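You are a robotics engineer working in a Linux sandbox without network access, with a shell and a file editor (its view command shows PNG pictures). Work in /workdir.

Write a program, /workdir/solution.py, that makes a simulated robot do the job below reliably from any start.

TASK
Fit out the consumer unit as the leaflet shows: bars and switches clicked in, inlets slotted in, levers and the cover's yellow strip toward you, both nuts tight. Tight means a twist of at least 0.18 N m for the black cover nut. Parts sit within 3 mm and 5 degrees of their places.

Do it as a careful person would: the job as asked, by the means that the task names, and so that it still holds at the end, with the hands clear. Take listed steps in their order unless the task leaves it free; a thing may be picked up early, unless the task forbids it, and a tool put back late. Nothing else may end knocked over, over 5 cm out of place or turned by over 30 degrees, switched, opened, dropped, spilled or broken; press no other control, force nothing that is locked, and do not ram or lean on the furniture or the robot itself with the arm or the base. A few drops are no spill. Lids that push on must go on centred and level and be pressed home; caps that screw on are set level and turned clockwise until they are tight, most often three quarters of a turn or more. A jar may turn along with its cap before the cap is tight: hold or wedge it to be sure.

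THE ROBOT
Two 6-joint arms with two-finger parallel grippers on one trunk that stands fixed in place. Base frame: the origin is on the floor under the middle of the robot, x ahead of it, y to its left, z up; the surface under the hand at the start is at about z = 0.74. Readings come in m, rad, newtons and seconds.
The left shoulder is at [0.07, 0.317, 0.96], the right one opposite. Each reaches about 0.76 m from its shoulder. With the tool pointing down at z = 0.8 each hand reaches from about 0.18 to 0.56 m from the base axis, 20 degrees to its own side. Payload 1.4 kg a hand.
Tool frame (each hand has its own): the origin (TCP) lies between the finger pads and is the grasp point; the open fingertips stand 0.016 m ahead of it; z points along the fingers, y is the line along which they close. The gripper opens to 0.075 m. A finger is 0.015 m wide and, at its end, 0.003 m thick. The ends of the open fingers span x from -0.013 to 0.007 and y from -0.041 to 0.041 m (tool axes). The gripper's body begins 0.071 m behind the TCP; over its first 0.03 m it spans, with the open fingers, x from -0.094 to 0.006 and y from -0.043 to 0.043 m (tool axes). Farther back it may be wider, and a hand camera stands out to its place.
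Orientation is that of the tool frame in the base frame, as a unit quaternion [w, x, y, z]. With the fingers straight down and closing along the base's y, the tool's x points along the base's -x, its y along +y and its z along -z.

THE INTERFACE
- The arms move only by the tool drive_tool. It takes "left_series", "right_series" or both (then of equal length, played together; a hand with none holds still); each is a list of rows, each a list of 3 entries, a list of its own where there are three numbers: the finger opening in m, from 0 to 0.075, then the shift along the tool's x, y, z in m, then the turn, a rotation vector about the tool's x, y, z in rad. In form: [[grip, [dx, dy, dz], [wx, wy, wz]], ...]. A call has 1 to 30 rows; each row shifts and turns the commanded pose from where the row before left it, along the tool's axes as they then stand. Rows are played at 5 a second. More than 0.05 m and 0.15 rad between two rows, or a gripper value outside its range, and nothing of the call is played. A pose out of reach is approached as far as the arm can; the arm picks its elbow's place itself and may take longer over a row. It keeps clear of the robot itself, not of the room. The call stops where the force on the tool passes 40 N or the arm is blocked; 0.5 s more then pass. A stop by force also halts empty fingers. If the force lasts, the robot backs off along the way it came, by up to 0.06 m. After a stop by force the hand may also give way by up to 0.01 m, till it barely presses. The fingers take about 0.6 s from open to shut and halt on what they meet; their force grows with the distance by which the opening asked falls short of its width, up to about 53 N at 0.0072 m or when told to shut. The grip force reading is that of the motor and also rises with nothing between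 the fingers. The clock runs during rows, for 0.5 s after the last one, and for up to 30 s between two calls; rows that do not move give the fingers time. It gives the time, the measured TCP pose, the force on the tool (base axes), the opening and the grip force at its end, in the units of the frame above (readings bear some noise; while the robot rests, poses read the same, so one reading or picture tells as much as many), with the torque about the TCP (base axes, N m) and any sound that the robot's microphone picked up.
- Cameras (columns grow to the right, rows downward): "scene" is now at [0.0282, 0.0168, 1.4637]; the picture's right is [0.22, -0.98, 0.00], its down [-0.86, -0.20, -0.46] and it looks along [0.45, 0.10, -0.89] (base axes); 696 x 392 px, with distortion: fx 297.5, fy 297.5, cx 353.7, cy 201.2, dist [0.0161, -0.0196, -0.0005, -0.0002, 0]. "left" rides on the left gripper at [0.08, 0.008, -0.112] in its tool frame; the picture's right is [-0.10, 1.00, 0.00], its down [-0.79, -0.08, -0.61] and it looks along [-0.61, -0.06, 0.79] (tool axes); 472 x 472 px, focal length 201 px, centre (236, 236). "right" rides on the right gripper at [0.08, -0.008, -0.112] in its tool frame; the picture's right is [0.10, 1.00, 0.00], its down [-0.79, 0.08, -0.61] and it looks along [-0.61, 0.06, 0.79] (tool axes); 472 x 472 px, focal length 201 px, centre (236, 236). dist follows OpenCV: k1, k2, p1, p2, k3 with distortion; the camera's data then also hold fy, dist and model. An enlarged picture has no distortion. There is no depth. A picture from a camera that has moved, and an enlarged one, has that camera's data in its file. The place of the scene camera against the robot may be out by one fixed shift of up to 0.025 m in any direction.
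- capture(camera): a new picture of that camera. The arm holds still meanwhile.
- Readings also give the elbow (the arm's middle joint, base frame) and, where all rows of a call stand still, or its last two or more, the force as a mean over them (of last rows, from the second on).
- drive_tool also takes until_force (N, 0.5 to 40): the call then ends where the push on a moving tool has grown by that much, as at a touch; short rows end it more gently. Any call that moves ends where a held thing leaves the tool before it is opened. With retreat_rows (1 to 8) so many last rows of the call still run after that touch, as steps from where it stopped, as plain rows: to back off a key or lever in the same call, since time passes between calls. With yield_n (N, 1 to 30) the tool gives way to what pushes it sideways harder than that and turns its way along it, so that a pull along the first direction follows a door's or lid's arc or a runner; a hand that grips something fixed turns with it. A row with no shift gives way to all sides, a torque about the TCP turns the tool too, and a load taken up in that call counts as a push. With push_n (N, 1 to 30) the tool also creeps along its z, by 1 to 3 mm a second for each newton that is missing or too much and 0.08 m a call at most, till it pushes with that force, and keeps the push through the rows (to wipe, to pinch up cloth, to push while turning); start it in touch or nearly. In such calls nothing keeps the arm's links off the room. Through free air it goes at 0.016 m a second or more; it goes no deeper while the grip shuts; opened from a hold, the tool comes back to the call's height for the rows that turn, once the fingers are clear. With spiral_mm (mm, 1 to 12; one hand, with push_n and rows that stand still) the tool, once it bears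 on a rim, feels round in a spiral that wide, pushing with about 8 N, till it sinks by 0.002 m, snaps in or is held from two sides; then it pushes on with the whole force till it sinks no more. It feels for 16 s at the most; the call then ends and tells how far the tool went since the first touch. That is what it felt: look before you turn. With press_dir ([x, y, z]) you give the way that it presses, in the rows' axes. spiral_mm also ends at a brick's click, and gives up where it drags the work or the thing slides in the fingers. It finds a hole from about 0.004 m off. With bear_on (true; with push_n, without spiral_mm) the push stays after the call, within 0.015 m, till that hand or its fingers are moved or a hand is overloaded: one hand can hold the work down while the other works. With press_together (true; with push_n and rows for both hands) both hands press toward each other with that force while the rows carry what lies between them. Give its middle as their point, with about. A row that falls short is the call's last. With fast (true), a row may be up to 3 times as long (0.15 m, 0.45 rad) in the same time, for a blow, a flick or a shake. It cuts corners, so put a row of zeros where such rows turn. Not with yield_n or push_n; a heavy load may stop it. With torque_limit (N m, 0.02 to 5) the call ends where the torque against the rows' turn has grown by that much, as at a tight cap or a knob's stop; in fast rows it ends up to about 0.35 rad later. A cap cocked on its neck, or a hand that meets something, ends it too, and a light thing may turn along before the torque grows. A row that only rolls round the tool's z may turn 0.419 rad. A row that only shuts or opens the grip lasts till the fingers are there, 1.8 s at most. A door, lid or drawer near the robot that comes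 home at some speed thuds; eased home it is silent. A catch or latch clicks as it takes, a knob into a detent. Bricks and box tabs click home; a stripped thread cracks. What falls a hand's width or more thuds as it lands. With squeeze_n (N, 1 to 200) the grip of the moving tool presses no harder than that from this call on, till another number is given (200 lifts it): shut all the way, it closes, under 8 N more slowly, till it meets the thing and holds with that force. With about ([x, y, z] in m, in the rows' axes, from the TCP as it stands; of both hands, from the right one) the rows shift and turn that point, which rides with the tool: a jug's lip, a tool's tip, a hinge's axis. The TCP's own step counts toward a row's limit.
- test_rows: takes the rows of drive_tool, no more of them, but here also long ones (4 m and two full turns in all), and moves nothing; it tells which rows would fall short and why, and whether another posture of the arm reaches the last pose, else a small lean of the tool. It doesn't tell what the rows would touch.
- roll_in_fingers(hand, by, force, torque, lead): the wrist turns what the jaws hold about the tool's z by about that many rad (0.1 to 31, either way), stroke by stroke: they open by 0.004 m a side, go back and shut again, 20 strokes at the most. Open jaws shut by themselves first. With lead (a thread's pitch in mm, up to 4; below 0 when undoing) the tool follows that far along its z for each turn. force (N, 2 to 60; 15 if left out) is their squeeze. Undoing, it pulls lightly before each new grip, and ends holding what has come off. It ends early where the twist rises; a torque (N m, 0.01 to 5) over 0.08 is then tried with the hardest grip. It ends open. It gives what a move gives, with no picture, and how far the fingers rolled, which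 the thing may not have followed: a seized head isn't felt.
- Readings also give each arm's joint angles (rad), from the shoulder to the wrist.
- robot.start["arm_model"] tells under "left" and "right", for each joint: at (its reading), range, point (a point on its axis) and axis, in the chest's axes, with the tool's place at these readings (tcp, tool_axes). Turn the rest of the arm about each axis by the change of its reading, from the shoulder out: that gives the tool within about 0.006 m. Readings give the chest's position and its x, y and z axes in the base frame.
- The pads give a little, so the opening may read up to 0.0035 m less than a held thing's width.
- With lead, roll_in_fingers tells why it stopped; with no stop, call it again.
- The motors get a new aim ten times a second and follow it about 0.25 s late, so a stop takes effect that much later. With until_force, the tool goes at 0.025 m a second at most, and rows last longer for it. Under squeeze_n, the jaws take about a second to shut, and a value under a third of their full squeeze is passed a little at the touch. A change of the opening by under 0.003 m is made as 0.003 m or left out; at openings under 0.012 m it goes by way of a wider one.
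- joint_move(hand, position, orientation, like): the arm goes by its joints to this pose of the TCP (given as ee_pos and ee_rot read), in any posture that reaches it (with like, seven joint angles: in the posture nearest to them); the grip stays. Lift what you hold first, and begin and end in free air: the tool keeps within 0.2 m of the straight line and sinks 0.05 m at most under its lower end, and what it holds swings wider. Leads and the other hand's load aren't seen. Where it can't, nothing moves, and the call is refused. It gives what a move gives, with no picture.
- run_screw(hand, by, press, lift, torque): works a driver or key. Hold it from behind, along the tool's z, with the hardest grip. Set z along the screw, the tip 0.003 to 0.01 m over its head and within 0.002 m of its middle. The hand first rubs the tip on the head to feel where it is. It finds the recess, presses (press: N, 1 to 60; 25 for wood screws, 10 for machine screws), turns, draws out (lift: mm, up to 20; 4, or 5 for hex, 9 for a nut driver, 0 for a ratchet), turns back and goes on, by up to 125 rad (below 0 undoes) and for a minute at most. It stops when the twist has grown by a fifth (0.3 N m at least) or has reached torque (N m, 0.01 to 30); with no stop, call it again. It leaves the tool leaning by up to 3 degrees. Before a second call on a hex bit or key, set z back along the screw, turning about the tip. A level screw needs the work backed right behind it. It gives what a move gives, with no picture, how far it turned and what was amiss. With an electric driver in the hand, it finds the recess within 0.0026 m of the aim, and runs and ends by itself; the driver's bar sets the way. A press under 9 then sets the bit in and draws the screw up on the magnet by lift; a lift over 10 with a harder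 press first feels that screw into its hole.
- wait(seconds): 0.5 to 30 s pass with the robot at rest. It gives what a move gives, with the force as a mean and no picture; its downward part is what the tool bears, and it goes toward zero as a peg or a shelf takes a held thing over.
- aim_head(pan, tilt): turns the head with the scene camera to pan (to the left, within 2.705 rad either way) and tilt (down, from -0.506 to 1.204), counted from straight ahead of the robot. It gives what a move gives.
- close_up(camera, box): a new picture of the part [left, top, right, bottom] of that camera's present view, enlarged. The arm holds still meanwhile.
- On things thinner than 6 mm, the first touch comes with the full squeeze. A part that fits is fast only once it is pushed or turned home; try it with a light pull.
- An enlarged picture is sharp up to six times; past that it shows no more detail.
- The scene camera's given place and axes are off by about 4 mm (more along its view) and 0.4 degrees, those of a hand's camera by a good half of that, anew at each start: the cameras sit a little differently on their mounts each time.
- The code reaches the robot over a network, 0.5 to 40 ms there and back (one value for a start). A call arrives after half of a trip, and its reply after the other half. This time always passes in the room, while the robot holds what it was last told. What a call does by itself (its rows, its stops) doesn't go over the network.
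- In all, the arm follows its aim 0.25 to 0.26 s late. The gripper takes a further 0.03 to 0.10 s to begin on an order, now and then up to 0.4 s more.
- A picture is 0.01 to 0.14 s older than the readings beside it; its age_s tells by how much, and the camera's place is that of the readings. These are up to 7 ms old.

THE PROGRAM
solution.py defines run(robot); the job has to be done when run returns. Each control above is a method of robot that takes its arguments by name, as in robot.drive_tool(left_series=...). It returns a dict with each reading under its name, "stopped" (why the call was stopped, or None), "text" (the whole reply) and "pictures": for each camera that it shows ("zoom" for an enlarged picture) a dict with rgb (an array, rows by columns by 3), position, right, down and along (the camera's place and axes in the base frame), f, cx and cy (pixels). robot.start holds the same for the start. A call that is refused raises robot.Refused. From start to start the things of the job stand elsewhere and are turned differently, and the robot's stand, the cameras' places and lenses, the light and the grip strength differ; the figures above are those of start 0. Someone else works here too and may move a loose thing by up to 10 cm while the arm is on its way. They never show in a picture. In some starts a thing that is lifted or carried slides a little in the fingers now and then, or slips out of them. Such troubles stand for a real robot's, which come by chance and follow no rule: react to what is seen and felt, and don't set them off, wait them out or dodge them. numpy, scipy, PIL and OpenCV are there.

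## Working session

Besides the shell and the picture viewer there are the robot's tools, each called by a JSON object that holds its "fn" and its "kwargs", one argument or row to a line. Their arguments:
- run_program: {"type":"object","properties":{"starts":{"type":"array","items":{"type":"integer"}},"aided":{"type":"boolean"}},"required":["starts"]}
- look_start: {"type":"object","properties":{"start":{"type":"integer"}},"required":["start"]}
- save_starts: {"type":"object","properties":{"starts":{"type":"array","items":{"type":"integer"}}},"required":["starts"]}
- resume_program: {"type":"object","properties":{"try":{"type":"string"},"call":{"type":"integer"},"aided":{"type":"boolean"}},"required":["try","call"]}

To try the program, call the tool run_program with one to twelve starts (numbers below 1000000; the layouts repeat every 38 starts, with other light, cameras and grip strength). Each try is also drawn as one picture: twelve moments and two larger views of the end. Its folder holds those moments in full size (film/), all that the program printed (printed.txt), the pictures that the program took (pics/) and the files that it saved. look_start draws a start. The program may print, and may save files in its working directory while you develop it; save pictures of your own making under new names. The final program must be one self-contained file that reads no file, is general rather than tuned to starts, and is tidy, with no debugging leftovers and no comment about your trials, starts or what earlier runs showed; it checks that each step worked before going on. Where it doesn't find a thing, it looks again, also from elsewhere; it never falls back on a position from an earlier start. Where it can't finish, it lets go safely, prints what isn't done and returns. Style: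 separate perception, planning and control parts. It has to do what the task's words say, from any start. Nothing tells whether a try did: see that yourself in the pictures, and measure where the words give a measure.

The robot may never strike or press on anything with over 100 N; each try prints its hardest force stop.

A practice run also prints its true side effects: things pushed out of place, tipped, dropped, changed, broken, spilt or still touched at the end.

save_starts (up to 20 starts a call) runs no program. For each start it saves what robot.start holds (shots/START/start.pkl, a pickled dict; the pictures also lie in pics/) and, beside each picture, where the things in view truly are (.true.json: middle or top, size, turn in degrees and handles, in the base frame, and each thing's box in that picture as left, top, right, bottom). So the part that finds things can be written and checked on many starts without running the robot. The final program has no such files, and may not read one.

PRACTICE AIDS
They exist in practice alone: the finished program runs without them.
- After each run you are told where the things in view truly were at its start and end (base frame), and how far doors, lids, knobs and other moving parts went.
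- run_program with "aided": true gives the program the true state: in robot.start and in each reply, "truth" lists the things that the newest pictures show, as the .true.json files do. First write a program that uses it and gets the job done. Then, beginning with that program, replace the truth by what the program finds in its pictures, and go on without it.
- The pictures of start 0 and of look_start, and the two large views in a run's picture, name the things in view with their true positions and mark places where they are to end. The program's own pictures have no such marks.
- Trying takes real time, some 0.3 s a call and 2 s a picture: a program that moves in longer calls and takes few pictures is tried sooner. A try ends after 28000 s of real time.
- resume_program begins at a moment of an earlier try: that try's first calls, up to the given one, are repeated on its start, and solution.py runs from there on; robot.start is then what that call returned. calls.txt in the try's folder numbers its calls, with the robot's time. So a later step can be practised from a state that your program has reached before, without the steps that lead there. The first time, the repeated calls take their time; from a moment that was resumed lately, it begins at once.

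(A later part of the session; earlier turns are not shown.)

```bash
cd /workdir/dev; cat src/h_plan.py
```

```text
# ======================================================================================
# Planning: grasps, set-downs and ways
# ======================================================================================

PAD = np.array([-1, 0, 8]) * MM  # the point of the tool that is put on a pinch
OPEN, FINGER_GAP = 0.075, 6 * MM
FINGER_OUTLINE = np.vstack([np.linspace((tip, 0, 16), (root, 0, -34), 51) for tip, root in ((6.5, 6.5), (-5, -54))]) * MM


def mirrored(*points):
    return sorted({(sx * x, sy * y, z) for x, y, z in points for sx in SIDES for sy in SIDES})


def pinches(kind):
    """Where a thing can be held: closing axis, width, points (mm), cost to carry and to mount it so."""
    never = np.inf
    if kind in SWITCHES:
        width, aside = (17.7, 2.5) if kind == "breaker" else (35.7, 7)
        return [(EY, 44.2, [(0, 0, 56)], 0, 0), (EY, 44.2, [(0, 0, 59)], 0.05, 0.05),
                (EY, 44.2, mirrored((aside, 0, 59)), 0.1, 0.1), (EY, 44.2, [(aside + 2.5, 0, 59)], 0.15, 0.15),
                (EY, 44.2, [(aside + 2.5, 0, 62)], 0.25, 0.25), (EX, width, [(0, 0, 48)], 0.1, never),
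                (EX, width, mirrored((0, 28, 35)), 0.4, never), (EZ, 44, mirrored((aside, 36, 22)), 0.5, never)]
    if kind in BARS:
        return [(EY, 13, [(0, 0, 12)], 0, 0), (EY, 13, [(0, 0, 14.5)], 0.1, 0.1),
                (EX, 60, mirrored((0, 3.5, 11)), 0.05, never), (EX, 60, mirrored((0, 4.5, 14)), 0.15, never),
                (EX, 60, mirrored((0, 6, 14)), 0.3, never), (EX, 60, [(0, 0, 16.5)], 0.3, 0.8),
                (EZ, 26, mirrored((0, 3.5, 13)), 0.2, never), (EZ, 26, mirrored((14, 6, 13)), 0.4, never)]
    if kind == "inlet":
        return [(EY, 14.8, [(0, 0, 22)], 0, 0), (EY, 14.8, [(0, 0, 29)], 0.1, 0.1),
                (EX, 44, [(0, 0, 24)], 0.2, never), (EX, 44, [(0, 0, 35), (0, 0, 37.5)], 0.35, 0.1),
                (EX, 44, mirrored((0, 2.5, 24), (0, 5, 26)), 0.3, never), (EZ, 36, mirrored((0, 2.5, 18)), 0.2, never)]
    if kind == "nut":
        return [(EX, 24, [(0, 0, 21)], 0, 0), (EX, 24, mirrored((0, 0, 15), (0, 2.5, 23)), 0.3, never)]
    return [(EY, 52.8, mirrored((x, 0, z)), cost + x / 70, cost + x / 70)
            for x in (0, 20, 40, 70) for z, cost in ((43, 0), (45.5, 0.2), (47, 0.4))]


def pulls(kind):
    """Pinches at the very edge of a lying switch, good enough to drag it: at a foot, an end or the nose."""
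    sites = ((EY, 23.2, 29.4, -5, 0.2), (EZ, 44, 39, 22, 0), (EY, 44.2, 0, 64, 0))
    return [(axis, width, mirrored((SHAPES[kind].high[0] / MM - depth, y, z)), cost + 2 / depth, np.inf)
            for axis, width, y, z, cost in sites for depth in (3, 9)]


class Grasps:
    """All grasps of one kind of thing, as arrays over (pinch and side, tilt)."""

    def __init__(self, kind, places=pinches, step=5):
        poses, rest, tilts = [], [], np.arange(0, 360, step) * DEG
        for axis, width, points, carry, mount in places(kind):
            for point, side in itertools.product(points, SIDES):
                across = np.roll(axis, 1)
                R = rot(tilts[:, None] * axis) @ np.column_stack([np.cross(side * axis, across), side * axis, across])
                poses.append(pose(np.array(point) * MM - R @ PAD, R))
                rest.append((width * MM, carry, mount))
        self.T = np.array(poses)
        self.width, carry, self.mount_cost = np.repeat(np.array(rest).T[..., None], len(tilts), 2)
        centres = gripper_points(self.T, self.width + 2 * FINGER_GAP)
        slack = (SHAPES[kind].distance(centres, 0.04) - GRIPPER[:, 3]).min(-1)
        self.cost = np.where(slack > 1.4 * MM, carry, np.inf)
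        if kind in SWITCHES and kind != "main switch":  # the fingers should not rub the nose of the neighbour on the left
            x, _, z = np.moveaxis(apply_each(self.T, FINGER_OUTLINE), -1, 0)
            beyond = np.where(z < 66 * MM, -x - SHAPES[kind].high[0], -MM).max(-1) / MM
            self.mount_cost = self.mount_cost + 0.15 * (beyond + 1) + 0.6 * np.maximum(beyond - 4, 0)


grasps_of = functools.cache(Grasps)


def gripper_spheres():
    """Spheres that fill the shut gripper: centre, radius, and the side to which each opens."""
    rows = [(88, 0, -123, 17, 0)] + [(x, 0, -122, 9, 0) for x in (0, 20, 40, 60)]
    rows += [(-44, 0, z, 30, 0) for z in (-100, -130, -160)] + [(-83, 0, -98, 15, 0)]
    rows += [(x, y, -76, 12, 0) for x in (-82, -57, -31, -6) for y in (-33, -11, 11, 33)]
    for side in SIDES:
        rows += [(x, side * y, z, 2, side) for x, z in ((-92, -54), (4, -54), (-44, -65)) for y in (6, 18, 30)]
        for z in (14.6, 10, 5, -1, -8, -16, -25, -35, -48):
            back = np.interp(-z, (-16, 34, 48), (-5, -54, -78))
            radius = np.interp(-z, (-16, 10, 52), (1.3, 4, 13))
            count = int(np.ceil((6.5 - back) / (radius + 6))) + 1
            rows += [(x, side * radius, z, radius, side) for x in np.linspace(back + 1.4 * radius, 6.5 - radius, count)]
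    return np.array(rows) * (MM, MM, MM, MM, 1)


GRIPPER = gripper_spheres()


def gripper_points(T, opening):
    local = GRIPPER[:, :3] + (np.asarray(opening)[..., None] / 2 * GRIPPER[:, 4])[..., None] * EY
    return apply_each(T, local)


def hand_points(kinematics, T, opening):
    centres = gripper_points(T, opening)
    centres[:, :5] += kinematics.camera_skew * GRIPPER[:5, :1] * T[:, None, :3, 1]
    return centres


def arm_spheres(model, q, opening):
    """Centres and radii, margins included, of spheres round gripper, wrist and forearm."""
    joints, axes, T = model.rough_chain(q)
    wrist = [joints[:, 4] + s * axes[:, 4] for s in (0, 0.035, 0.07)]
    forearm = [joints[:, 3] + s * (joints[:, 2] - joints[:, 3]) for s in (0, 0.2, 0.4)]
    centres = np.concatenate([hand_points(model.kinematics, T, opening), np.stack(wrist + forearm, 1)], 1)
    return centres, np.r_[GRIPPER[:, 3] + 0.03 * np.linalg.norm(GRIPPER[:, :3] - 2 * PAD, axis=1), [0.048] * 6]


def room_to_itself(kinematics, q, opening, load=np.zeros((0, 3))):
    """How far hand and load keep from the upper arm, and the hand from the trunk as the robot reckons it, less a margin."""
    joints, _, T = kinematics.chain(q)
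    centres = hand_points(kinematics, T, opening)
    upper, offsets = joints[:, 2:3] - joints[:, 1:2], np.concatenate([centres, apply_each(T, load)], 1) - joints[:, 1:2]
    along = np.clip((offsets * upper).sum(2, keepdims=True) / kinematics.UPPER ** 2, -0.3, 1)
    to_arm = (np.linalg.norm(offsets - along * upper, axis=2) - np.r_[GRIPPER[:, 3], [0.01] * len(load)]).min(1) - 0.05
    radii = GRIPPER[:, 3] + 0.026 * (np.arange(len(GRIPPER)) == 0)
    return np.minimum(to_arm, slack(centres, radii, [Body("trunk", np.eye(4))], 0.04)[:, 0]) - 7 * MM


def slack(centres, radii, bodies, far=0.03):
    """For each set of spheres, its distance from each body, up to `far`."""
    result = np.full((len(centres), len(bodies)), far)
    points, radii = centres.reshape(-1, 3), np.broadcast_to(radii, centres.shape[:2]).ravel()
    (x, y, z), reach = np.ascontiguousarray(points.T), radii + far
    for k, body in enumerate(bodies):
        middle, half = body.middle, np.abs(body.T[:3, :3]) @ (body.shape.high - body.shape.middle)
        close = np.flatnonzero(np.abs(y - middle[1]) < half[1] + reach)
        close = close[(np.abs(x[close] - middle[0]) < half[0] + reach[close]) & (z[close] < middle[2] + half[2] + reach[close])]
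        if len(close):
            distance = body.shape.distance(apply(inv(body.T), points[close]), reach[close]) - radii[close]
            np.minimum.at(result[:, k], close // centres.shape[1], distance)
    return result


def same_poses(kind, T):
    """The poses in which a thing looks and fits as in this one."""
    count = 24 if kind == "nut" else 2 if kind in BARS + ("inlet",) else 1
    return list(T @ pose(rotation=rot(np.arange(count)[:, None] * 2 * np.pi / count * EZ)))


def skewed(tools, angle):
    """Tool poses turned about the upright through their pads."""
    R = rot(angle * EZ) @ tools[..., :3, :3]
    return pose(tools[..., :3, 3] + (tools[..., :3, :3] - R) @ PAD, R)


def opening_for(width, skew=0):
    return np.minimum(width + 2 * FINGER_GAP + 0.07 * abs(skew), OPEN)


# A pose of a thing along its way. With a skew, the fingers come at an angle and turn the thing as they shut.
Stage = collections.namedtuple("Stage", "role T price skew", defaults=(0, 0))
Move = collections.namedtuple("Move", "cost aim grasp hand width skew source pick place target blockers")


class Planner:
    """Finds the cheapest chain of grasps and set-downs that brings a thing to its place."""
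    LIFT = 0.06
    LEAST_ROOM = 0.07
    BLOCKER_COST = 2.5

    def __init__(self, world, models):
        self.world, self.models = world, models
        self.shunned = []  # hands and tool poses that have failed

    def free_spots(self, body, waiting=(), count=6):
        """Roomy places on the table, well apart, within easy reach and clear of the moves that are waiting."""
        x, y = np.mgrid[0.235:0.62:0.015, -0.66:0.67:0.015].reshape(2, -1)
        spots = np.column_stack([x, y, np.full_like(x, TABLE_Z)])
        need = 0.1 if body.kind == "cover" else body.shape.radius
        room = slack(spots[:, None], 0.0, self.world.others(body), need + 0.08).min(1) - need
        inside = self.world.inside_table(spots) - need
        room = np.minimum(room, 3 * (inside - 0.01))
        reach = np.array([np.linalg.norm(spots[:, :2] - m.kinematics.root[:2], axis=1) for m in self.models.values()])
        usable = (room > 8 * MM) & (reach.min(0) < 0.52)
        for move in waiting:
            model = self.models[move.hand]
            centres, radii = arm_spheres(model, model.rough_joints(np.array([move.pick, move.place]))[0], np.full(2, OPEN))
            beside = np.linalg.norm((spots[:, None, None] - centres)[..., :2], axis=3) > radii + need + 0.02
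            usable &= (beside | (centres[..., 2] - radii > TABLE_Z + 0.09)).all((1, 2))
        strain = np.maximum(np.abs(reach - 0.38) - 0.06, 0)
        merit, chosen = room + 0.7 * np.minimum(inside, 0.1) - 0.05 * np.linalg.norm(spots - body.middle, axis=1), []
        for cost in itertools.islice(itertools.cycle((strain[0], strain[1], strain.sum(0))), count):
            worth = np.where(usable, merit - cost, -np.inf)
            if worth.max() > -np.inf:
                chosen.append(spots[worth.argmax()])
                usable &= np.linalg.norm(spots - chosen[-1], axis=1) > 0.07
        return chosen

    def _stations(self, body, waiting):
        """Poses in which the thing could be set down on the way: as it rests now, or upright."""
        up = np.round(body.T[2, :3])
        ups = [EZ] if up[2] > 0 else [EZ, up] if up[2] == 0 and body.kind != "nut" else [EZ, FALLEN_UPS["nut"][1]]
        return [resting(body.kind, up, x, y, yaw) for x, y, _ in self.free_spots(body, waiting)
                for up in ups for yaw in np.arange(0, 360, 20) * DEG]

    def _strain(self, hand, tools):
        """What it costs an arm to take these poses; infinite where it cannot."""
        model = self.models[hand]
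        (q, room), (_, above) = (model.rough_joints(shifted(tools, z * EZ)) for z in (0, self.LIFT))
        room = np.minimum(np.minimum(room, above), 1.25 - np.abs(q[..., 4]))
        cost = 0.3 * (1 + tools[..., 2, 2]) + 0.5 * np.exp(-np.abs(room) / 0.12) + np.exp(-(model.kinematics.bend(q) / 0.55) ** 2)
        return np.where(room > self.LEAST_ROOM, cost, np.inf)

    def _reach_costs(self, grasps, stages):
        """Costs over (stage, hand, pinch, tilt) as far as the arms' reach and the table decide them."""
        costs = np.full((len(stages), len(HANDS)) + grasps.cost.shape, np.inf, np.float32)
        poses = np.array([stage.T for stage in stages])
        sorts = np.array([(stage.skew, stage.price, *stage.T[2].round(4)) for stage in stages])
        for sort in np.unique(sorts, axis=0):
            rows = np.flatnonzero((sorts == sort).all(1))
            T = poses[rows[0]] @ grasps.T
            level = (np.abs(T[..., 2, 1]) < 0.35) & (T[..., 2, 2] < -0.2) & np.isfinite(grasps.cost)
            low = gripper_points(T[level], grasps.width[level])[..., 2] - GRIPPER[:, 3] + 0.04 * (GRIPPER[:, 2] - 0.016)
            pinch, tilt = np.argwhere(level)[low.min(1) > TABLE_Z + MM].T
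            tools = skewed(poses[rows, None] @ grasps.T[pinch, tilt], sort[0])
            for h, hand in enumerate(HANDS):
                costs[rows[:, None], h, pinch, tilt] = sort[1] + grasps.cost[pinch, tilt] / 2 + self._strain(hand, tools)
        return costs

    def _slack(self, hand, tools, opening, bodies):
        """The room between the arm and each body; the last is the trunk, which overhangs the table."""
        model = self.models[hand]
        q, above = (model.rough_joints(shifted(tools, z * EZ))[0] for z in (0, self.LIFT))
        gaps = slack(*arm_spheres(model, q, opening), bodies, 0.012)
        for joints in (q, (q + above) / 2, above) * int(tools[:, 0, 3].min() < 0.38):
            gaps[:, -1] = np.minimum(gaps[:, -1], room_to_itself(model.kinematics, joints, opening))
        return gaps

    def _add_clutter(self, costs, grasps, stage, bodies, prices):
        """Adds to one stage's costs what it takes to pass close by bodies or to move them away."""
        for h, hand in enumerate(HANDS):
            open_ = np.isfinite(costs[h])
            if open_.any():
                tools = skewed(stage.T @ grasps.T[open_], stage.skew)
                gaps = self._slack(hand, tools, opening_for(grasps.width[open_], stage.skew), bodies)
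                costs[h][open_] += np.where(gaps < MM, prices, 0).sum(1) + 0.4 * np.exp(-np.abs(gaps).min(1) / (3 * MM))

    @staticmethod
    def _starts(body):
        if body.kind == "nut" and abs(body.T[2, 2]) > 0.9:
            return [Stage("start", T) for T in same_poses("nut", body.T)]
        skews = (0,) if body.kind == "cover" else (0, 1, -1, 2, -2, 3, -3)
        return [Stage("start", body.T, 0.6 * abs(k) ** 1.6, 11 * DEG * k) for k in skews]

    @staticmethod
    def _goals(kind, place):
        """Where a part can be let go. To gain reach it may be high or lean toward the robot; it then settles."""
        options = [(np.eye(4), 0)]
        if kind == "inlet":
            options += [(pose(drop * MM * EZ), 0.06 * drop) for drop in (6, 12)]
        for lean in (3, 6, 9, 11, 13, 15, 17) * (kind in SWITCHES):
            T = turned(np.eye(4), lean * DEG * EX, (0, -25 * MM, 3 * MM))
            skid = 0.3 * MM * max(lean - 7, 0)  # of the front foot, as the switch tips upright
            rise = max(-2 * MM - apply(T, -40 * MM * EY)[2], 0)
            options.append((shifted(T, (0, skid, rise)), 0.3 + 0.06 * lean + 0.15 * max(lean - 10, 0)))
        for lean in range(2, 16) if kind == "cover" else ():
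            T = turned(np.eye(4), lean * DEG * EX, (COVER_TOP - 2.5) * MM * EZ)
            rise = -apply(T, -95 * MM * EY)[2] - (COVER_SEAT - RIM) * MM
            options.append((shifted(T, (0, -0.55 * max(rise - STUD_FREE * MM, 0), rise)), 0.1 * lean + 0.02 * lean ** 2))
        return [Stage("goal", seat @ T, price) for seat in same_poses(kind, place) for T, price in options]

    @staticmethod
    def _slant_costs(kind, grasps):
        """A slanted hand presses badly, and its camera then sees a nut's bore or an inlet's length badly."""
        slant = 1 + grasps.T[..., 2, 2]
        unseen = 12 * np.maximum(slant - 0.1, 0) * (grasps.width < 0.03) * (kind in ("inlet", "nut"))
        return (2.5 if kind in LATCHING else 1) * slant + 4 * np.maximum(slant - 0.18, 0) + unseen

    def _stages(self, body, place, keep):
        """Where a thing can be taken, set down on the way and mounted."""
        stages = self._starts(body) + [Stage("station", T) for T in self._stations(body, dict(keep).values())]
        return stages if place is None else stages + self._goals(body.kind, place)

    def _prices(self, bodies, keep):
        """What it costs to move each of these bodies out of the way."""
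        return np.array([np.inf if body.fixed or body in keep or body.kind == "cover" else self.BLOCKER_COST for body in bodies])

    def _shun(self, costs, grasps, stages):
        """Adds to the costs of the grasps that are like those which have failed."""
        for (hand, tool), (node, stage) in itertools.product(self.shunned, enumerate(stages)):
            if np.linalg.norm(stage.T[:3, 3] - tool[:3, 3]) < 0.09:
                tools = skewed(stage.T @ grasps.T, stage.skew)
                alike = np.einsum("ij,...ij", tool[:3, :3], tools[..., :3, :3]) > 2.9
                costs[node, HANDS.index(hand)] += 0.6 * alike * (np.linalg.norm(tools[..., :3, 3] - tool[:3, 3], axis=-1) < 0.02)

    def next_move(self, body, place=None, keep=()):
        """The cheaper of lifting a thing and dragging it; or None."""
        moves = self.first_move(body, place, keep), self.drag(body, keep)
        return min(filter(None, moves), key=lambda move: move.cost, default=None)

    def _pick_costs(self, body, grasps, others, keep=()):
        """The costs over (start, hand, pinch, tilt) of taking a thing among these others."""
        stages = self._starts(body)
        costs = self._reach_costs(grasps, stages)
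        for stage_costs, stage in zip(costs, stages):
            bodies = [body] * bool(stage.skew) + others
            self._add_clutter(stage_costs, grasps, stage, bodies, self._prices(bodies, (body, *keep)))
        return costs

    def hemmed_in(self, part, place):
        """The loose things that would be much harder to take once a part is in its place."""
        now = [body for body in self.world.others(None) if body.fixed]
        mounted = Body(part.kind, place)

        def cost(body, others):
            return self._pick_costs(body, grasps_of(body.kind), others, others).min()

        return [body for body in near(mounted, self.world.loose(), 0.12)
                if body is not part and cost(body, [mounted] + now) > cost(body, now) + 1]

    def drag(self, body, keep):
        """A move that pulls a far, lying switch nearer; or None."""
        homes = np.array([(self.models[hand].kinematics.root - body.middle) * (1, 1, 0) for hand in HANDS])
        if body.kind not in SWITCHES or abs(body.T[2, 0]) < 0.9 or np.linalg.norm(homes, axis=1).min() < 0.58:
            return None
        grasps, others, stages = grasps_of(body.kind, pulls, 2), self.world.others(body), self._starts(body)
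        costs, prices = self._pick_costs(body, grasps, others, keep), self._prices(others, keep)
        self._shun(costs, grasps, stages)
        node, h, pinch, tilt = np.unravel_index(costs.argmin(), costs.shape)
        pick, width = skewed(body.T @ grasps.T[pinch, tilt], stages[node].skew), grasps.width[pinch, tilt]
        opening, aim, best = opening_for(width, stages[node].skew), min(np.linalg.norm(homes[h]) - 0.05, 0.61), None
        for length, angle in itertools.product((0.03, 0.06, 0.09), np.arange(-45, 46, 15) * DEG):
            shifts = np.linspace(0, rot(angle * EZ) @ unit(homes[h]) * length, 5)[1:]
            gaps = np.minimum(self._slack(HANDS[h], shifted(pick, shifts), np.full(4, opening), others),
                              slack(apply(body.T, body.shape.points) + shifts[:, None], 3 * MM, others)).min(0)
            cost = 4.3 + costs.min() + prices[gaps < MM].sum() + 10 * abs(np.linalg.norm(homes[h] - shifts[-1]) - aim) + 0.3 * abs(angle)
            if cost < (best.cost if best else np.inf):
                blockers = list(itertools.compress(others, gaps < MM))
                best = Move(cost, "drag", (h, pinch, tilt), HANDS[h], width, stages[node].skew, body.T, pick,
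                            shifted(pick, shifts[-1]), shifted(body.T, shifts[-1]), blockers)
        return best

    def first_move(self, body, place=None, keep=(), grasp=None):
        """The first move toward a place in the unit, or else out of the way; `keep` maps things to their waiting moves."""
        grasps, others, stages = grasps_of(body.kind), self.world.others(body), self._stages(body, place, keep)
        role, costs = np.array([stage.role for stage in stages]), self._reach_costs(grasps, stages)
        costs[role == "goal"] += grasps.mount_cost + self._slant_costs(body.kind, grasps)
        self._shun(costs, grasps, stages)
        if grasp:
            costs[role == "start"] = np.inf
            costs[(0,) + grasp] = 0
        checked = np.zeros(len(stages), bool)
        checked[0] = bool(grasp)
        while True:
            cost, chain, (h, pinch, tilt) = self._cheapest(costs, role, "station" if place is None else "goal")
            if not np.isfinite(cost):
                return None
            if checked[chain].all():
                break
            for node in set(chain) - set(np.flatnonzero(checked)):
                stage = stages[node]
                bodies = [body] * bool(stage.skew) + others
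                prices = self._prices(bodies, bodies if stage.role == "station" else (body, *keep))
                self._add_clutter(costs[node], grasps, stage, bodies, prices)
                if stage.role == "station" and not self.world.has_room(body, stage.T):
                    costs[node] = np.inf
                checked[node] = True
        source, target = stages[chain[0]], stages[chain[1]]
        pick, width = skewed(source.T @ grasps.T[pinch, tilt], source.skew), grasps.width[pinch, tilt]
        aim = "mount" if target.role == "goal" else "set down"
        lean = 0 if aim == "mount" else min(self.LEANS, key=lambda k: costs[chain[1], h, pinch].take(tilt + k, mode="wrap") + self.LEANS[k])
        tool = target.T @ grasps.T[pinch].take(tilt + lean, 0, mode="wrap")
        openings = opening_for(width, np.array([source.skew, 0]))
        gaps = self._slack(HANDS[h], np.array([pick, tool]), openings, others).min(0)
        blockers = list(itertools.compress(others, gaps < MM))
        return Move(cost, aim, (h, pinch, tilt), HANDS[h], width, source.skew, source.T, pick, tool, target.T, blockers)

    def poke(self, point):
        """A hand and a pose in which its shut fingertips bear on a point from above; or None."""
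        yaw, tilt = np.mgrid[0:360:10, -44:45:4].reshape(2, -1, 1) * DEG
        R = rot(yaw * EZ) @ rot((np.pi + tilt) * EY)
        corner = np.where(R[:, 2, :1] < 0, (6.5, 0, 16), (-5, 0, 16)) * MM
        tools = pose(point - (R @ corner[..., None])[..., 0], R)
        costs = np.array([self._strain(hand, tools) + 4 * (1 + R[:, 2, 2]) + (tilt[:, 0] == 0) for hand in HANDS])
        for hand, row in zip(HANDS, costs):
            row[self._slack(hand, shifted(tools, 2 * MM * EZ), np.zeros(len(tools)), self.world.others(None)).min(1) < MM] = np.inf
        h, best = np.unravel_index(costs.argmin(), costs.shape)
        if np.isfinite(costs.min()):
            return HANDS[h], tools[best]

    def stroke(self, nut):
        """A hand, and the tool's poses in the nut's frame for a long clockwise stroke; or None."""
        grasps, others = grasps_of("nut"), self.world.others(nut)
        poses = np.array(same_poses("nut", nut.T))[::-1]
        stages = [Stage("goal", T) for T in poses]
        costs = self._reach_costs(grasps, stages) + grasps.mount_cost + 1 + grasps.T[..., 2, 2]
        for stage_costs, stage in zip(costs, stages):
            self._add_clutter(stage_costs, grasps, stage, others, np.inf)
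        counts = np.arange(3, 16)
        totals = np.array([sum(np.roll(costs, -k, 0) for k in range(count)) / count + 10 / (count - 1) for count in counts])
        length, first, h, pinch, tilt = np.unravel_index(totals.argmin(), totals.shape)
        if np.isfinite(totals.min()):
            return HANDS[h], inv(nut.T) @ np.roll(poses, -first, 0)[:counts[length]] @ grasps.T[pinch, tilt]

    # A thing may be let go leaning by so many steps of tilt, at this cost; it then settles by itself.
    LEANS = {0: 0, 1: 0.15, -1: 0.15, 2: 0.5, -2: 0.5}

    def _cheapest(self, costs, role, aim):
        """The cost of the best chain, the poses along it, and its first grasp."""
        arrive = costs.copy()
        for lean, price in self.LEANS.items():
            np.minimum(arrive, np.roll(costs, -lean, -1) + price, arrive, where=(role == "station")[:, None, None, None])
        leave, arrive = costs.reshape(len(costs), -1), arrive.reshape(len(costs), -1)
        ends = np.where(role == aim, 0, np.inf).astype(np.float32)
        to_go = ends
        for _ in range(4):
            holding = arrive + np.where(role == "start", np.inf, to_go)[:, None]
            options = 1 + leave + holding.min(0)
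            to_go = np.minimum(ends, options.min(1))
        chain = [np.where(role == "start", to_go, np.inf).argmin()]
        while role[chain[-1]] != aim and np.isfinite(to_go[chain[-1]]):
            chain.append(holding[:, options[chain[-1]].argmin()].argmin())
        return to_go[chain[0]], chain, np.unravel_index(options[chain[0]].argmin(), costs.shape[1:])


class Router:
    """Finds a way through free air for one arm and what it holds."""
    MARGIN = 0.025

    def __init__(self, world, model, opening, load):
        self.bodies, self.model, self.opening = world.others(None), model, opening
        self.load = load  # points on the held thing, in the tool's frame
        self.low, self.high = model.kinematics.low + 0.04, model.kinematics.high - 0.04
        self.low[1:3] = -0.6, -1.22

    def _spheres(self, q):
        centres, radii = arm_spheres(self.model, q, np.full(len(q), self.opening))
        load = apply_each(self.model.rough_chain(q)[2], self.load)
        return np.concatenate([centres, load], 1), np.r_[radii, np.zeros(len(self.load))]

    def _lifted(self, q, height):
        """A posture above this one with nothing lower than the height, leaning outward if need be."""
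        centres, radii = self._spheres(q[None])
        rise = max(TABLE_Z + height - (centres[0, :, 2] - radii).min(), 0)
        T = shifted(self.model.rough_chain(q)[2], rise * EZ)
        out = np.array([np.cos(q[0]), np.sin(q[0]), 0])
        options = [shifted(turned(T, lean * np.cross(out, EZ)), -0.04 * lean * out) for lean in np.arange(0, 1, 0.04)]
        joints, room = self.model.rough_joints(np.array(options))
        return np.clip(joints[np.minimum(room, 0.06).argmax()], self.low, self.high)

    def _judge(self, corners):
        """The way through these corners, rounded off, and by how much it lacks room."""
        way = np.vstack([np.linspace(a, b, 3 + int(np.abs(b - a) @ (14, 14, 12, 7, 6, 4)), endpoint=False)
                         for a, b in zip(corners, corners[1:])] + [corners[-1]])
        way[1:-1] = (way[:-2] + 4 * way[1:-1] + way[2:]) / 6
        centres, radii = self._spheres(way)
        room = np.minimum(slack(centres, radii, self.bodies, self.MARGIN).min(1), (centres[..., 2] - radii).min(1) - TABLE_Z)
        own = room_to_itself(self.model.kinematics, way, np.full(len(way), self.opening), self.load)
        need = self.MARGIN
        for end in (0, -1):
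            away = np.linalg.norm(centres - centres[end], axis=2).min(1)
            need = np.minimum(need, room[end] - 3 * MM + 0.3 * np.maximum(away - 0.03, 0))
        return way, np.maximum(need - room, 0).sum() + np.maximum(min(own[0], own[-1], 0) - own, 0).sum()

    def _low_way(self, start, goal):
        """A way on which the held thing goes straight and no higher than it has to; or None."""
        T = self.model.rough_chain(np.linspace(start, goal, 9))[2]
        T[:, :3, 3] = np.linspace(T[0, :3, 3], T[-1, :3, 3], 9)
        for rise in np.arange(0, 0.061, 0.015):
            q, room = self.model.rough_joints(raised(T, rise))
            way, lack = self._judge(np.vstack([start, q, goal]))
            if lack < 2 * MM and room.min() > 0.05 and np.abs(np.diff(q, axis=0)).max() < 0.8:
                return way
        return None

    def way(self, start, goal):
        """Joint angles from start to goal, or None."""
        if len(self.load) and (way := self._low_way(start, goal)) is not None:
            return way
        random, best, least = np.random.default_rng(0), None, np.inf
        for trial in range(250):
            if trial < 3:
                corners = np.array([start] + [self._lifted(q, 0.115 + 0.04 * trial) for q in (start, goal)] + [goal])
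                corners = np.insert(corners, 2, corners[1:3].mean(0), 0)
            else:
                corners = best.copy()
                k = random.integers(1, 4)
                corners[k] = np.clip(corners[k] + random.normal(0, random.choice((0.05, 0.15, 0.4)), 6), self.low, self.high)
            way, lack = self._judge(corners)
            if lack < 2 * MM:
                return way
            if lack < least:
                best, least = corners, lack
        return None

    def viewpoints(self, mount, points, count=240):
        """Postures all over the work space, high enough for an arm that is badly known, and which points each has in view."""
        q = np.random.default_rng(0).uniform((-1.1, -0.3, -0.9, -0.3, -0.9, -1.9), (1.1, 1.1, 1, 1.45, 0.9, 1.9), (25 * count, 6))
        T = self.model.rough_chain(q)[2]
        q = q[(T[:, 2, 2] < -0.6) & (np.abs(T[:, 2, 3] - 0.93) < 0.05)][:count]
        centres, radii = self._spheres(q)
        q = q[((centres[..., 2] - radii).min(1) > TABLE_Z + 0.125) & (slack(centres, radii, self.bodies, 0.07).min(1) > 0.06)]
        cameras = self.model.rough_chain(q)[2] @ mount
        x, y, z = np.moveaxis((points - cameras[:, None, :3, 3]) @ cameras[:, :3, :3], 2, 0)
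        return q, (np.abs(x) < 0.8 * z) & (y > -z) & (y < 0.1 * z) & (z < 0.42)
```

```bash
cd /workdir/dev; sed -n 1,300p src/j_job.py
```

```text
# ======================================================================================
# Control: the job
# ======================================================================================

Step = collections.namedtuple("Step", "name kind place mouth")  # mouth: the height at which it meets its guides


def leaflet_steps():
    """The parts in the leaflet's order, with their places in the unit's frame."""
    rows = [(kind, (x, BAR_Y, FLOOR), 6) for kind, x in zip(("earth bar", "neutral bar", "neutral bar"), BAR_X)]
    rows += [("inlet", (x, INLET_Y, FLOOR), 23.3) for x in INLET_X]
    used = 0
    for kind in ["main switch"] + (["leakage switch"] + ["breaker"] * 3) * 2:
        modules = 2 if kind in WIDE_SWITCHES else 1
        rows.append((kind, ((used + modules / 2 - 6) * PITCH, 0, RAIL_SEAT), 5.5))
        used += modules
    rows += [("cover", (0, 0, COVER_SEAT), STUD_FREE)]
    rows += [("nut", (side * POST_X, 0, THREAD_START), STUD_TOP - THREAD_START) for side in SIDES]
    return [Step("%s (part %d)" % (kind, k + 1), kind, pose(np.array(place) * MM), mouth * MM)
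            for k, (kind, place, mouth) in enumerate(rows)]


class Job:
    PARKED = (115 * DEG, 0.05, 0.2, 1.3, 0, 0)
    READY = (-0.5, 0.05, 0.3, 1.2, 0, 0)
    NUT_SQUEEZE, NUT_TORQUE = 36, 0.45  # with this squeeze the fingers slip before the thread can strip

    def __init__(self, robot):
        self.robot, self.steps = robot, leaflet_steps()
        self.arms = {hand: Arm(robot, hand) for hand in HANDS}
        self.arm = self.head = self.world = self.planner = self.taken = None
        self.steps_done = self.snaps_before_part = self.unheard_latches = 0

    def begin(self):
        """Takes the arms out of the view, finds the things and gets to know both hands."""
        for arm in self.arms.values():
            arm.jump(self.posture(arm, self.PARKED))
        kinds = [step.kind for step in self.steps]
        for pan in (0, -0.15, 0.15):
            self.head = Head(self.robot, pan)
            picture = self.head.picture()
            world = World(*survey(picture, kinds), kinds)
            if world.of_kind("unit"):
                break
        else:
            raise Trouble("the consumer unit cannot be seen")
        self.world, self.head.T = world, picture.T
        say("survey", len(self.world.bodies), keep(picture, Outline(picture, self.world.bodies)))
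        if self.missing():
            self.find_in(Finder(picture))
        self.planner = Planner(self.world, {hand: arm.model for hand, arm in self.arms.items()})
        for hand in HANDS[::-1]:
            self.get_to_know(hand)
        self.search_with_hands(picture)

    @staticmethod
    def posture(arm, left_angles):
        return np.array(left_angles) * (1 if arm.hand == "left" else (-1, 1, 1, 1, -1, -1))

    def use(self, hand):
        """Makes this hand the working one; the other keeps out of the way."""
        if self.arm and self.arm.hand != hand:
            self.travel(self.posture(self.arm, self.PARKED))
            self.arm.adrift = True  # a stop of the other arm changes this one's command, too
        self.arm = self.arms.get(hand)

    def get_to_know(self, hand):
        """Finds where a hand truly is, from postures that are far apart."""
        self.use(hand)
        arm = self.arm
        self.travel(self.posture(arm, self.READY))
        arm.find_own_fingers()
        marks = [apply(body.T, body.shape.points[:int(150 * body.shape.radius)]) for body in self.world.bodies if body.kind != "leaflet"]
        postures, in_view = self.router(arm).viewpoints(arm.mount, np.vstack(marks))
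        postures = list(postures[in_view.sum(1) > 25][:40])
        for _ in range(min(9, len(postures))):
            doubts = np.array([np.linalg.norm(arm.model.doubt(q)[:3]) for q in postures])
            if doubts.max() < 2.7 * MM:
                return
            self.travel(postures.pop(np.argmax(np.log(doubts) - 0.1 * np.abs(np.array(postures) - arm.q).sum(1))))
            arm.look(self.world, wide=True)
        raise Trouble("the %s hand's camera does not show the things where they should be" % hand)

    def router(self, arm):
        load = apply(arm.hold, arm.held.shape.points[:150]) if arm.held else np.zeros((0, 3))
        return Router(self.world, arm.model, max(arm.opening, arm.grip), load)

    def travel(self, q):
        arm = self.arm
        if arm.adrift:
            with contextlib.suppress(self.robot.Refused):
                arm.jump(arm.q)
        way = self.router(arm).way(arm.q, q)
        if way is None:
            raise Trouble("there is no free way for the %s arm" % arm.hand)
        arm.follow(way)

    def look(self, target=None):
        return self.arm.look(self.world, target)

    def missing(self):
        return self.world.missing(arm.held for arm in self.arms.values() if arm.held)

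    def find_in(self, finder, occluders=()):
        found = finder.find(self.missing(), self.world.bodies + list(occluders), thorough=True)
        say("  found", [(b.kind, b.middle / MM, b.T[2, :3], b.q) for b in found], keep(finder.picture, Outline(finder.picture, self.world.bodies + found)))
        self.world.bodies += found
        sort_wide_switches(self.world.loose())

    def search_with_hands(self, scene, views=8):
        """Looks for missing things with the hands' cameras, in the likeliest places first."""
        spots, weights = self.world.hiding_places(scene)
        for _ in range(views):
            if not self.missing():
                break
            options = []
            for arm in self.arms.values():
                postures, in_view = self.router(arm).viewpoints(arm.mount, spots, 600)
                cameras = (arm.model.rough_chain(postures)[2] @ arm.mount)[:, None, :3, 3]
                worth = (in_view * unit(cameras - spots)[..., 2] ** 3) @ weights * (1.5 if arm is self.arm else 1)
                options.append((worth.max(), arm.hand, postures[worth.argmax()]))
            _, hand, posture = max(options, key=lambda option: option[0])
            self.use(hand)
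            self.travel(posture)
            picture = self.look().picture
            self.find_in(Finder(picture, picture.T[:2, 3] - 0.35, picture.T[:2, 3] + 0.35), self.arm.fingers())
            weights *= np.where(self.world.spots_in_view(picture, spots), 0.2, 1) * np.where(picture.holds(picture.project(spots)), 0.6, 1)
        self.world.lost_at = []

    def take_stock(self):
        """Checks all things on the table anew and searches for those that are missing."""
        self.use(None)
        picture = self.head.picture()
        self.world.review(picture)
        self.find_in(Finder(picture))
        self.search_with_hands(picture)

    def look_around(self, target=None):
        """Looks with the hand's and the scene camera before the hand goes down."""
        fit = self.look(target)
        for picture in [fit.picture] * fit.good + [self.head.picture(2, 1)]:
            self.world.notice_gaps(picture, self.arm.fingers() + [self.arm.held] * bool(self.arm.held))
        if self.world.lost_at and self.missing():
            raise Trouble("a %s is no longer where it was" % self.missing()[0])
        if fit.bad:
            self.planner.shunned.append((self.arm.hand, raised(self.arm.pose, -Planner.LIFT)))
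            raise Trouble("the %s hand's camera does not show the things where they should be" % self.arm.hand)
        return fit

    def carry(self, *poses, **options):
        """Brings the held thing through these poses."""
        self.arm.move(*(T @ inv(self.arm.hold) for T in poses), **options)

    def off(self, T):
        """Where the held thing is in the frame of a pose."""
        return (inv(T) @ self.arm.held_pose)[:3, 3]

    def identify(self, body, fit):
        """Makes sure of a loose thing's place, and of a switch's kind and side; tells whether these were as known."""
        kind, T = body.kind, body.T
        others = near(body, self.world.bodies) + self.arm.fingers()
        if kind in SWITCHES and 0.35 < fit.support(body)[0] < 0.65:
            read_lever(fit.picture, body, others)
        if fit.support(body)[0] < 0.65 and refit_resting(fit.picture, body, others) < 0.55:
            self.world.lose(body)
            self.find_in(Finder(fit.picture, body.middle[:2] - 0.2, body.middle[:2] + 0.2), self.arm.fingers())
            if self.missing():
                raise Trouble("the %s is not where it should be" % kind)
            self.world.lost_at = []
            return False
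        if kind in SWITCHES:
            read_lever(fit.picture, body, others)
            sort_wide_switches(self.world.loose())
        return body.kind == kind and gap(body.T, T)[1] < 1

    def close_on(self, body, move):
        """Shuts the fingers on a thing; gives the tool's due pose, or None if it has to be planned anew."""
        body.T = move.source
        self.use(move.hand)
        arm = self.arm
        arm.grip = opening_for(move.width, move.skew)
        self.travel(arm.joints_for(raised(move.pick, Planner.LIFT)))
        if not self.identify(body, self.look_around(body)):
            return None
        deeper = 4 * MM * unit(move.pick[:3, 2] * (1, 1, 0)) * (move.aim == "drag")
        grasp = inv(move.source) @ move.pick
        arm.move(raised(body.T @ grasp, 0.035), body.T @ grasp)
        for _ in range(2):
            self.look(body)
            say("  at", err(body.T @ grasp, arm.pose))
            if gap(arm.pose, body.T @ grasp)[0] > 1.5 * MM:
                arm.move(body.T @ grasp)
            if gap(arm.pose, body.T @ grasp)[0] < 4 * MM:
                if deeper.any():
                    arm.move(shifted(body.T @ grasp, deeper), touching=True)
                arm.set_grip(0)
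                return body.T @ grasp
        self.planner.shunned.append((arm.hand, move.pick))
        raise Trouble("the fingers did not get round the %s" % body.kind)

    def drag(self, body, move):
        """Pulls a thing along the table, and finds it again."""
        arm, shift = self.arm, (move.place - move.pick)[:3, 3]
        say("  drag", arm.opening / MM, shift / MM, arm.kinematics.bend(arm.q))
        if arm.opening > move.width - 6 * MM:
            arm.move(shifted(arm.pose, shift + 2 * MM * EZ), speed=0.2, touching=True)
            body.T = shifted(body.T, shift)
        else:
            self.planner.shunned.append((arm.hand, move.pick))
        arm.set_grip(max(arm.opening + FINGER_GAP, opening_for(move.width, move.skew)))
        arm.move(raised(arm.pose, Planner.LIFT))
        self.identify(body, self.look(body))

    def lift(self, body, move, due):
        """Lifts a thing that the fingers have shut on."""
        arm = self.arm
        if not -4 * MM < arm.opening - move.width < 2 * MM + 0.017 * abs(move.skew):
            self.planner.shunned.append((arm.hand, move.pick))
            say("  opening", arm.opening / MM)
            arm.set_grip(max(arm.opening + 2 * FINGER_GAP, opening_for(move.width, move.skew)))
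            raise Trouble("the fingers did not close on the %s" % body.kind)
        self.world.bodies = [other for other in self.world.bodies if other is not body]
        self.taken = move
        miss = inv(arm.pose) @ due
        grasp = grasps_of(body.kind).T[move.grasp[1:]]
        body.T = arm.pose @ pose(miss[:3, 3] * (1, 0, 1), rot(rotvec(miss) * EY)) @ inv(grasp)
        arm.take(body)
        clear = shifted(arm.pose, self.world.way_out(body))
        arm.move(clear, raised(clear, Planner.LIFT))
        if move.skew:  # the fingers may or may not have turned it
            arm.choose_hold(between(arm.hold, inv(move.pick) @ move.source, (0, 1, 0.5)))
        self.look()
        say("  hold", err(np.eye(4), arm.hold @ grasp), arm.opening / MM, 'w', arm.lag.values[-1])

    def let_go(self, room=FINGER_GAP):
        arm, body = self.arm, self.arm.held
        body.T = arm.held_pose
        arm.set_grip(arm.opening + 2 * room)
        arm.take(None)
        self.world.bodies.append(body)
        arm.move(raised(arm.pose, Planner.LIFT))

    def set_down(self, move):
        arm, body = self.arm, self.arm.held
        self.travel(arm.joints_for(raised(move.place, Planner.LIFT)))
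        if body.kind == "cover":  # it hides the table from the cameras
            self.look()
        else:
            self.look_around()
        T = move.place @ arm.hold
        T = raised(T, TABLE_Z - MM - apply(T, body.shape.corners)[..., 2].min())
        self.carry(T, touching=True)
        say("  down", err(T, arm.held_pose), 'w', arm.lag.values[-1])
        self.let_go()
        settled = turned(move.target, rotvec(body.T @ inv(move.target)) * EZ)
        body.T = shifted(settled, (body.middle - apply(settled, body.shape.middle)) * (1, 1, 0))
        fit = self.look(body)
        say("  rests", fit.support(body))
        self.identify(body, fit)

    def hover(self, T, tolerance):
        """Brings the held thing to a pose in free air, as exactly as the joints allow."""
        for _ in range(3):
            self.carry(raised(T, 0.7 * (self.arm.held_pose - T)[2, 3]), T)
            say("  hover", err(T, self.arm.held_pose))
            if np.abs(self.off(T)[:2]).max() < tolerance:
                break
        if np.linalg.norm(self.off(T)) > 15 * MM:
            raise Trouble("something is in the way of the %s" % self.arm.held.kind)

    def mount(self, step, move):
        arm, body, seat = self.arm, self.arm.held, move.target
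        aside = self.world.unit.T[:3, 0] * 3.5 * MM * (body.kind in SWITCHES)
        self.travel(arm.joints_for(shifted(seat @ inv(arm.hold), 2 * aside + Planner.LIFT * EZ)))
        self.look()
        self.carry(shifted(seat, aside + max(0.035, step.mouth + 0.015) * EZ))
        self.look()
        self.snaps_before_part = self.snaps()
        checkpoint(self, "hover", step, move)
        drop = (seat - self.world.unit.T @ step.place)[2, 3] * (step.kind not in SWITCHES)
        if not self.insert(step._replace(mouth=max(step.mouth - drop, 0)), seat):
            self.planner.shunned.append((arm.hand, move.place))
            raise Trouble("the %s does not go into its place" % body.kind)
        self.let_go(FINGER_GAP + 0.06 * abs(seat[2, 1]))
        body.T, body.fixed = self.world.unit.T @ step.place, True
        if not self.sits(body, body.T):
            self.count_as_loose(body)
            raise Trouble("the %s has not stayed in its place" % body.kind)

    def count_as_loose(self, body):
        """Finds out how a part lies that is not in its seat."""
        body.fixed = False
        picture = self.look().picture
        support = refit_tumbled(picture, body, near(body, self.world.bodies) + self.arm.fingers())
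        say("  tumbled", support, err(self.world.unit.T, body.T), keep(picture, Outline(picture, [body], self.world.others(body))))
        if support < 0.55:
            self.world.lose(body)
```

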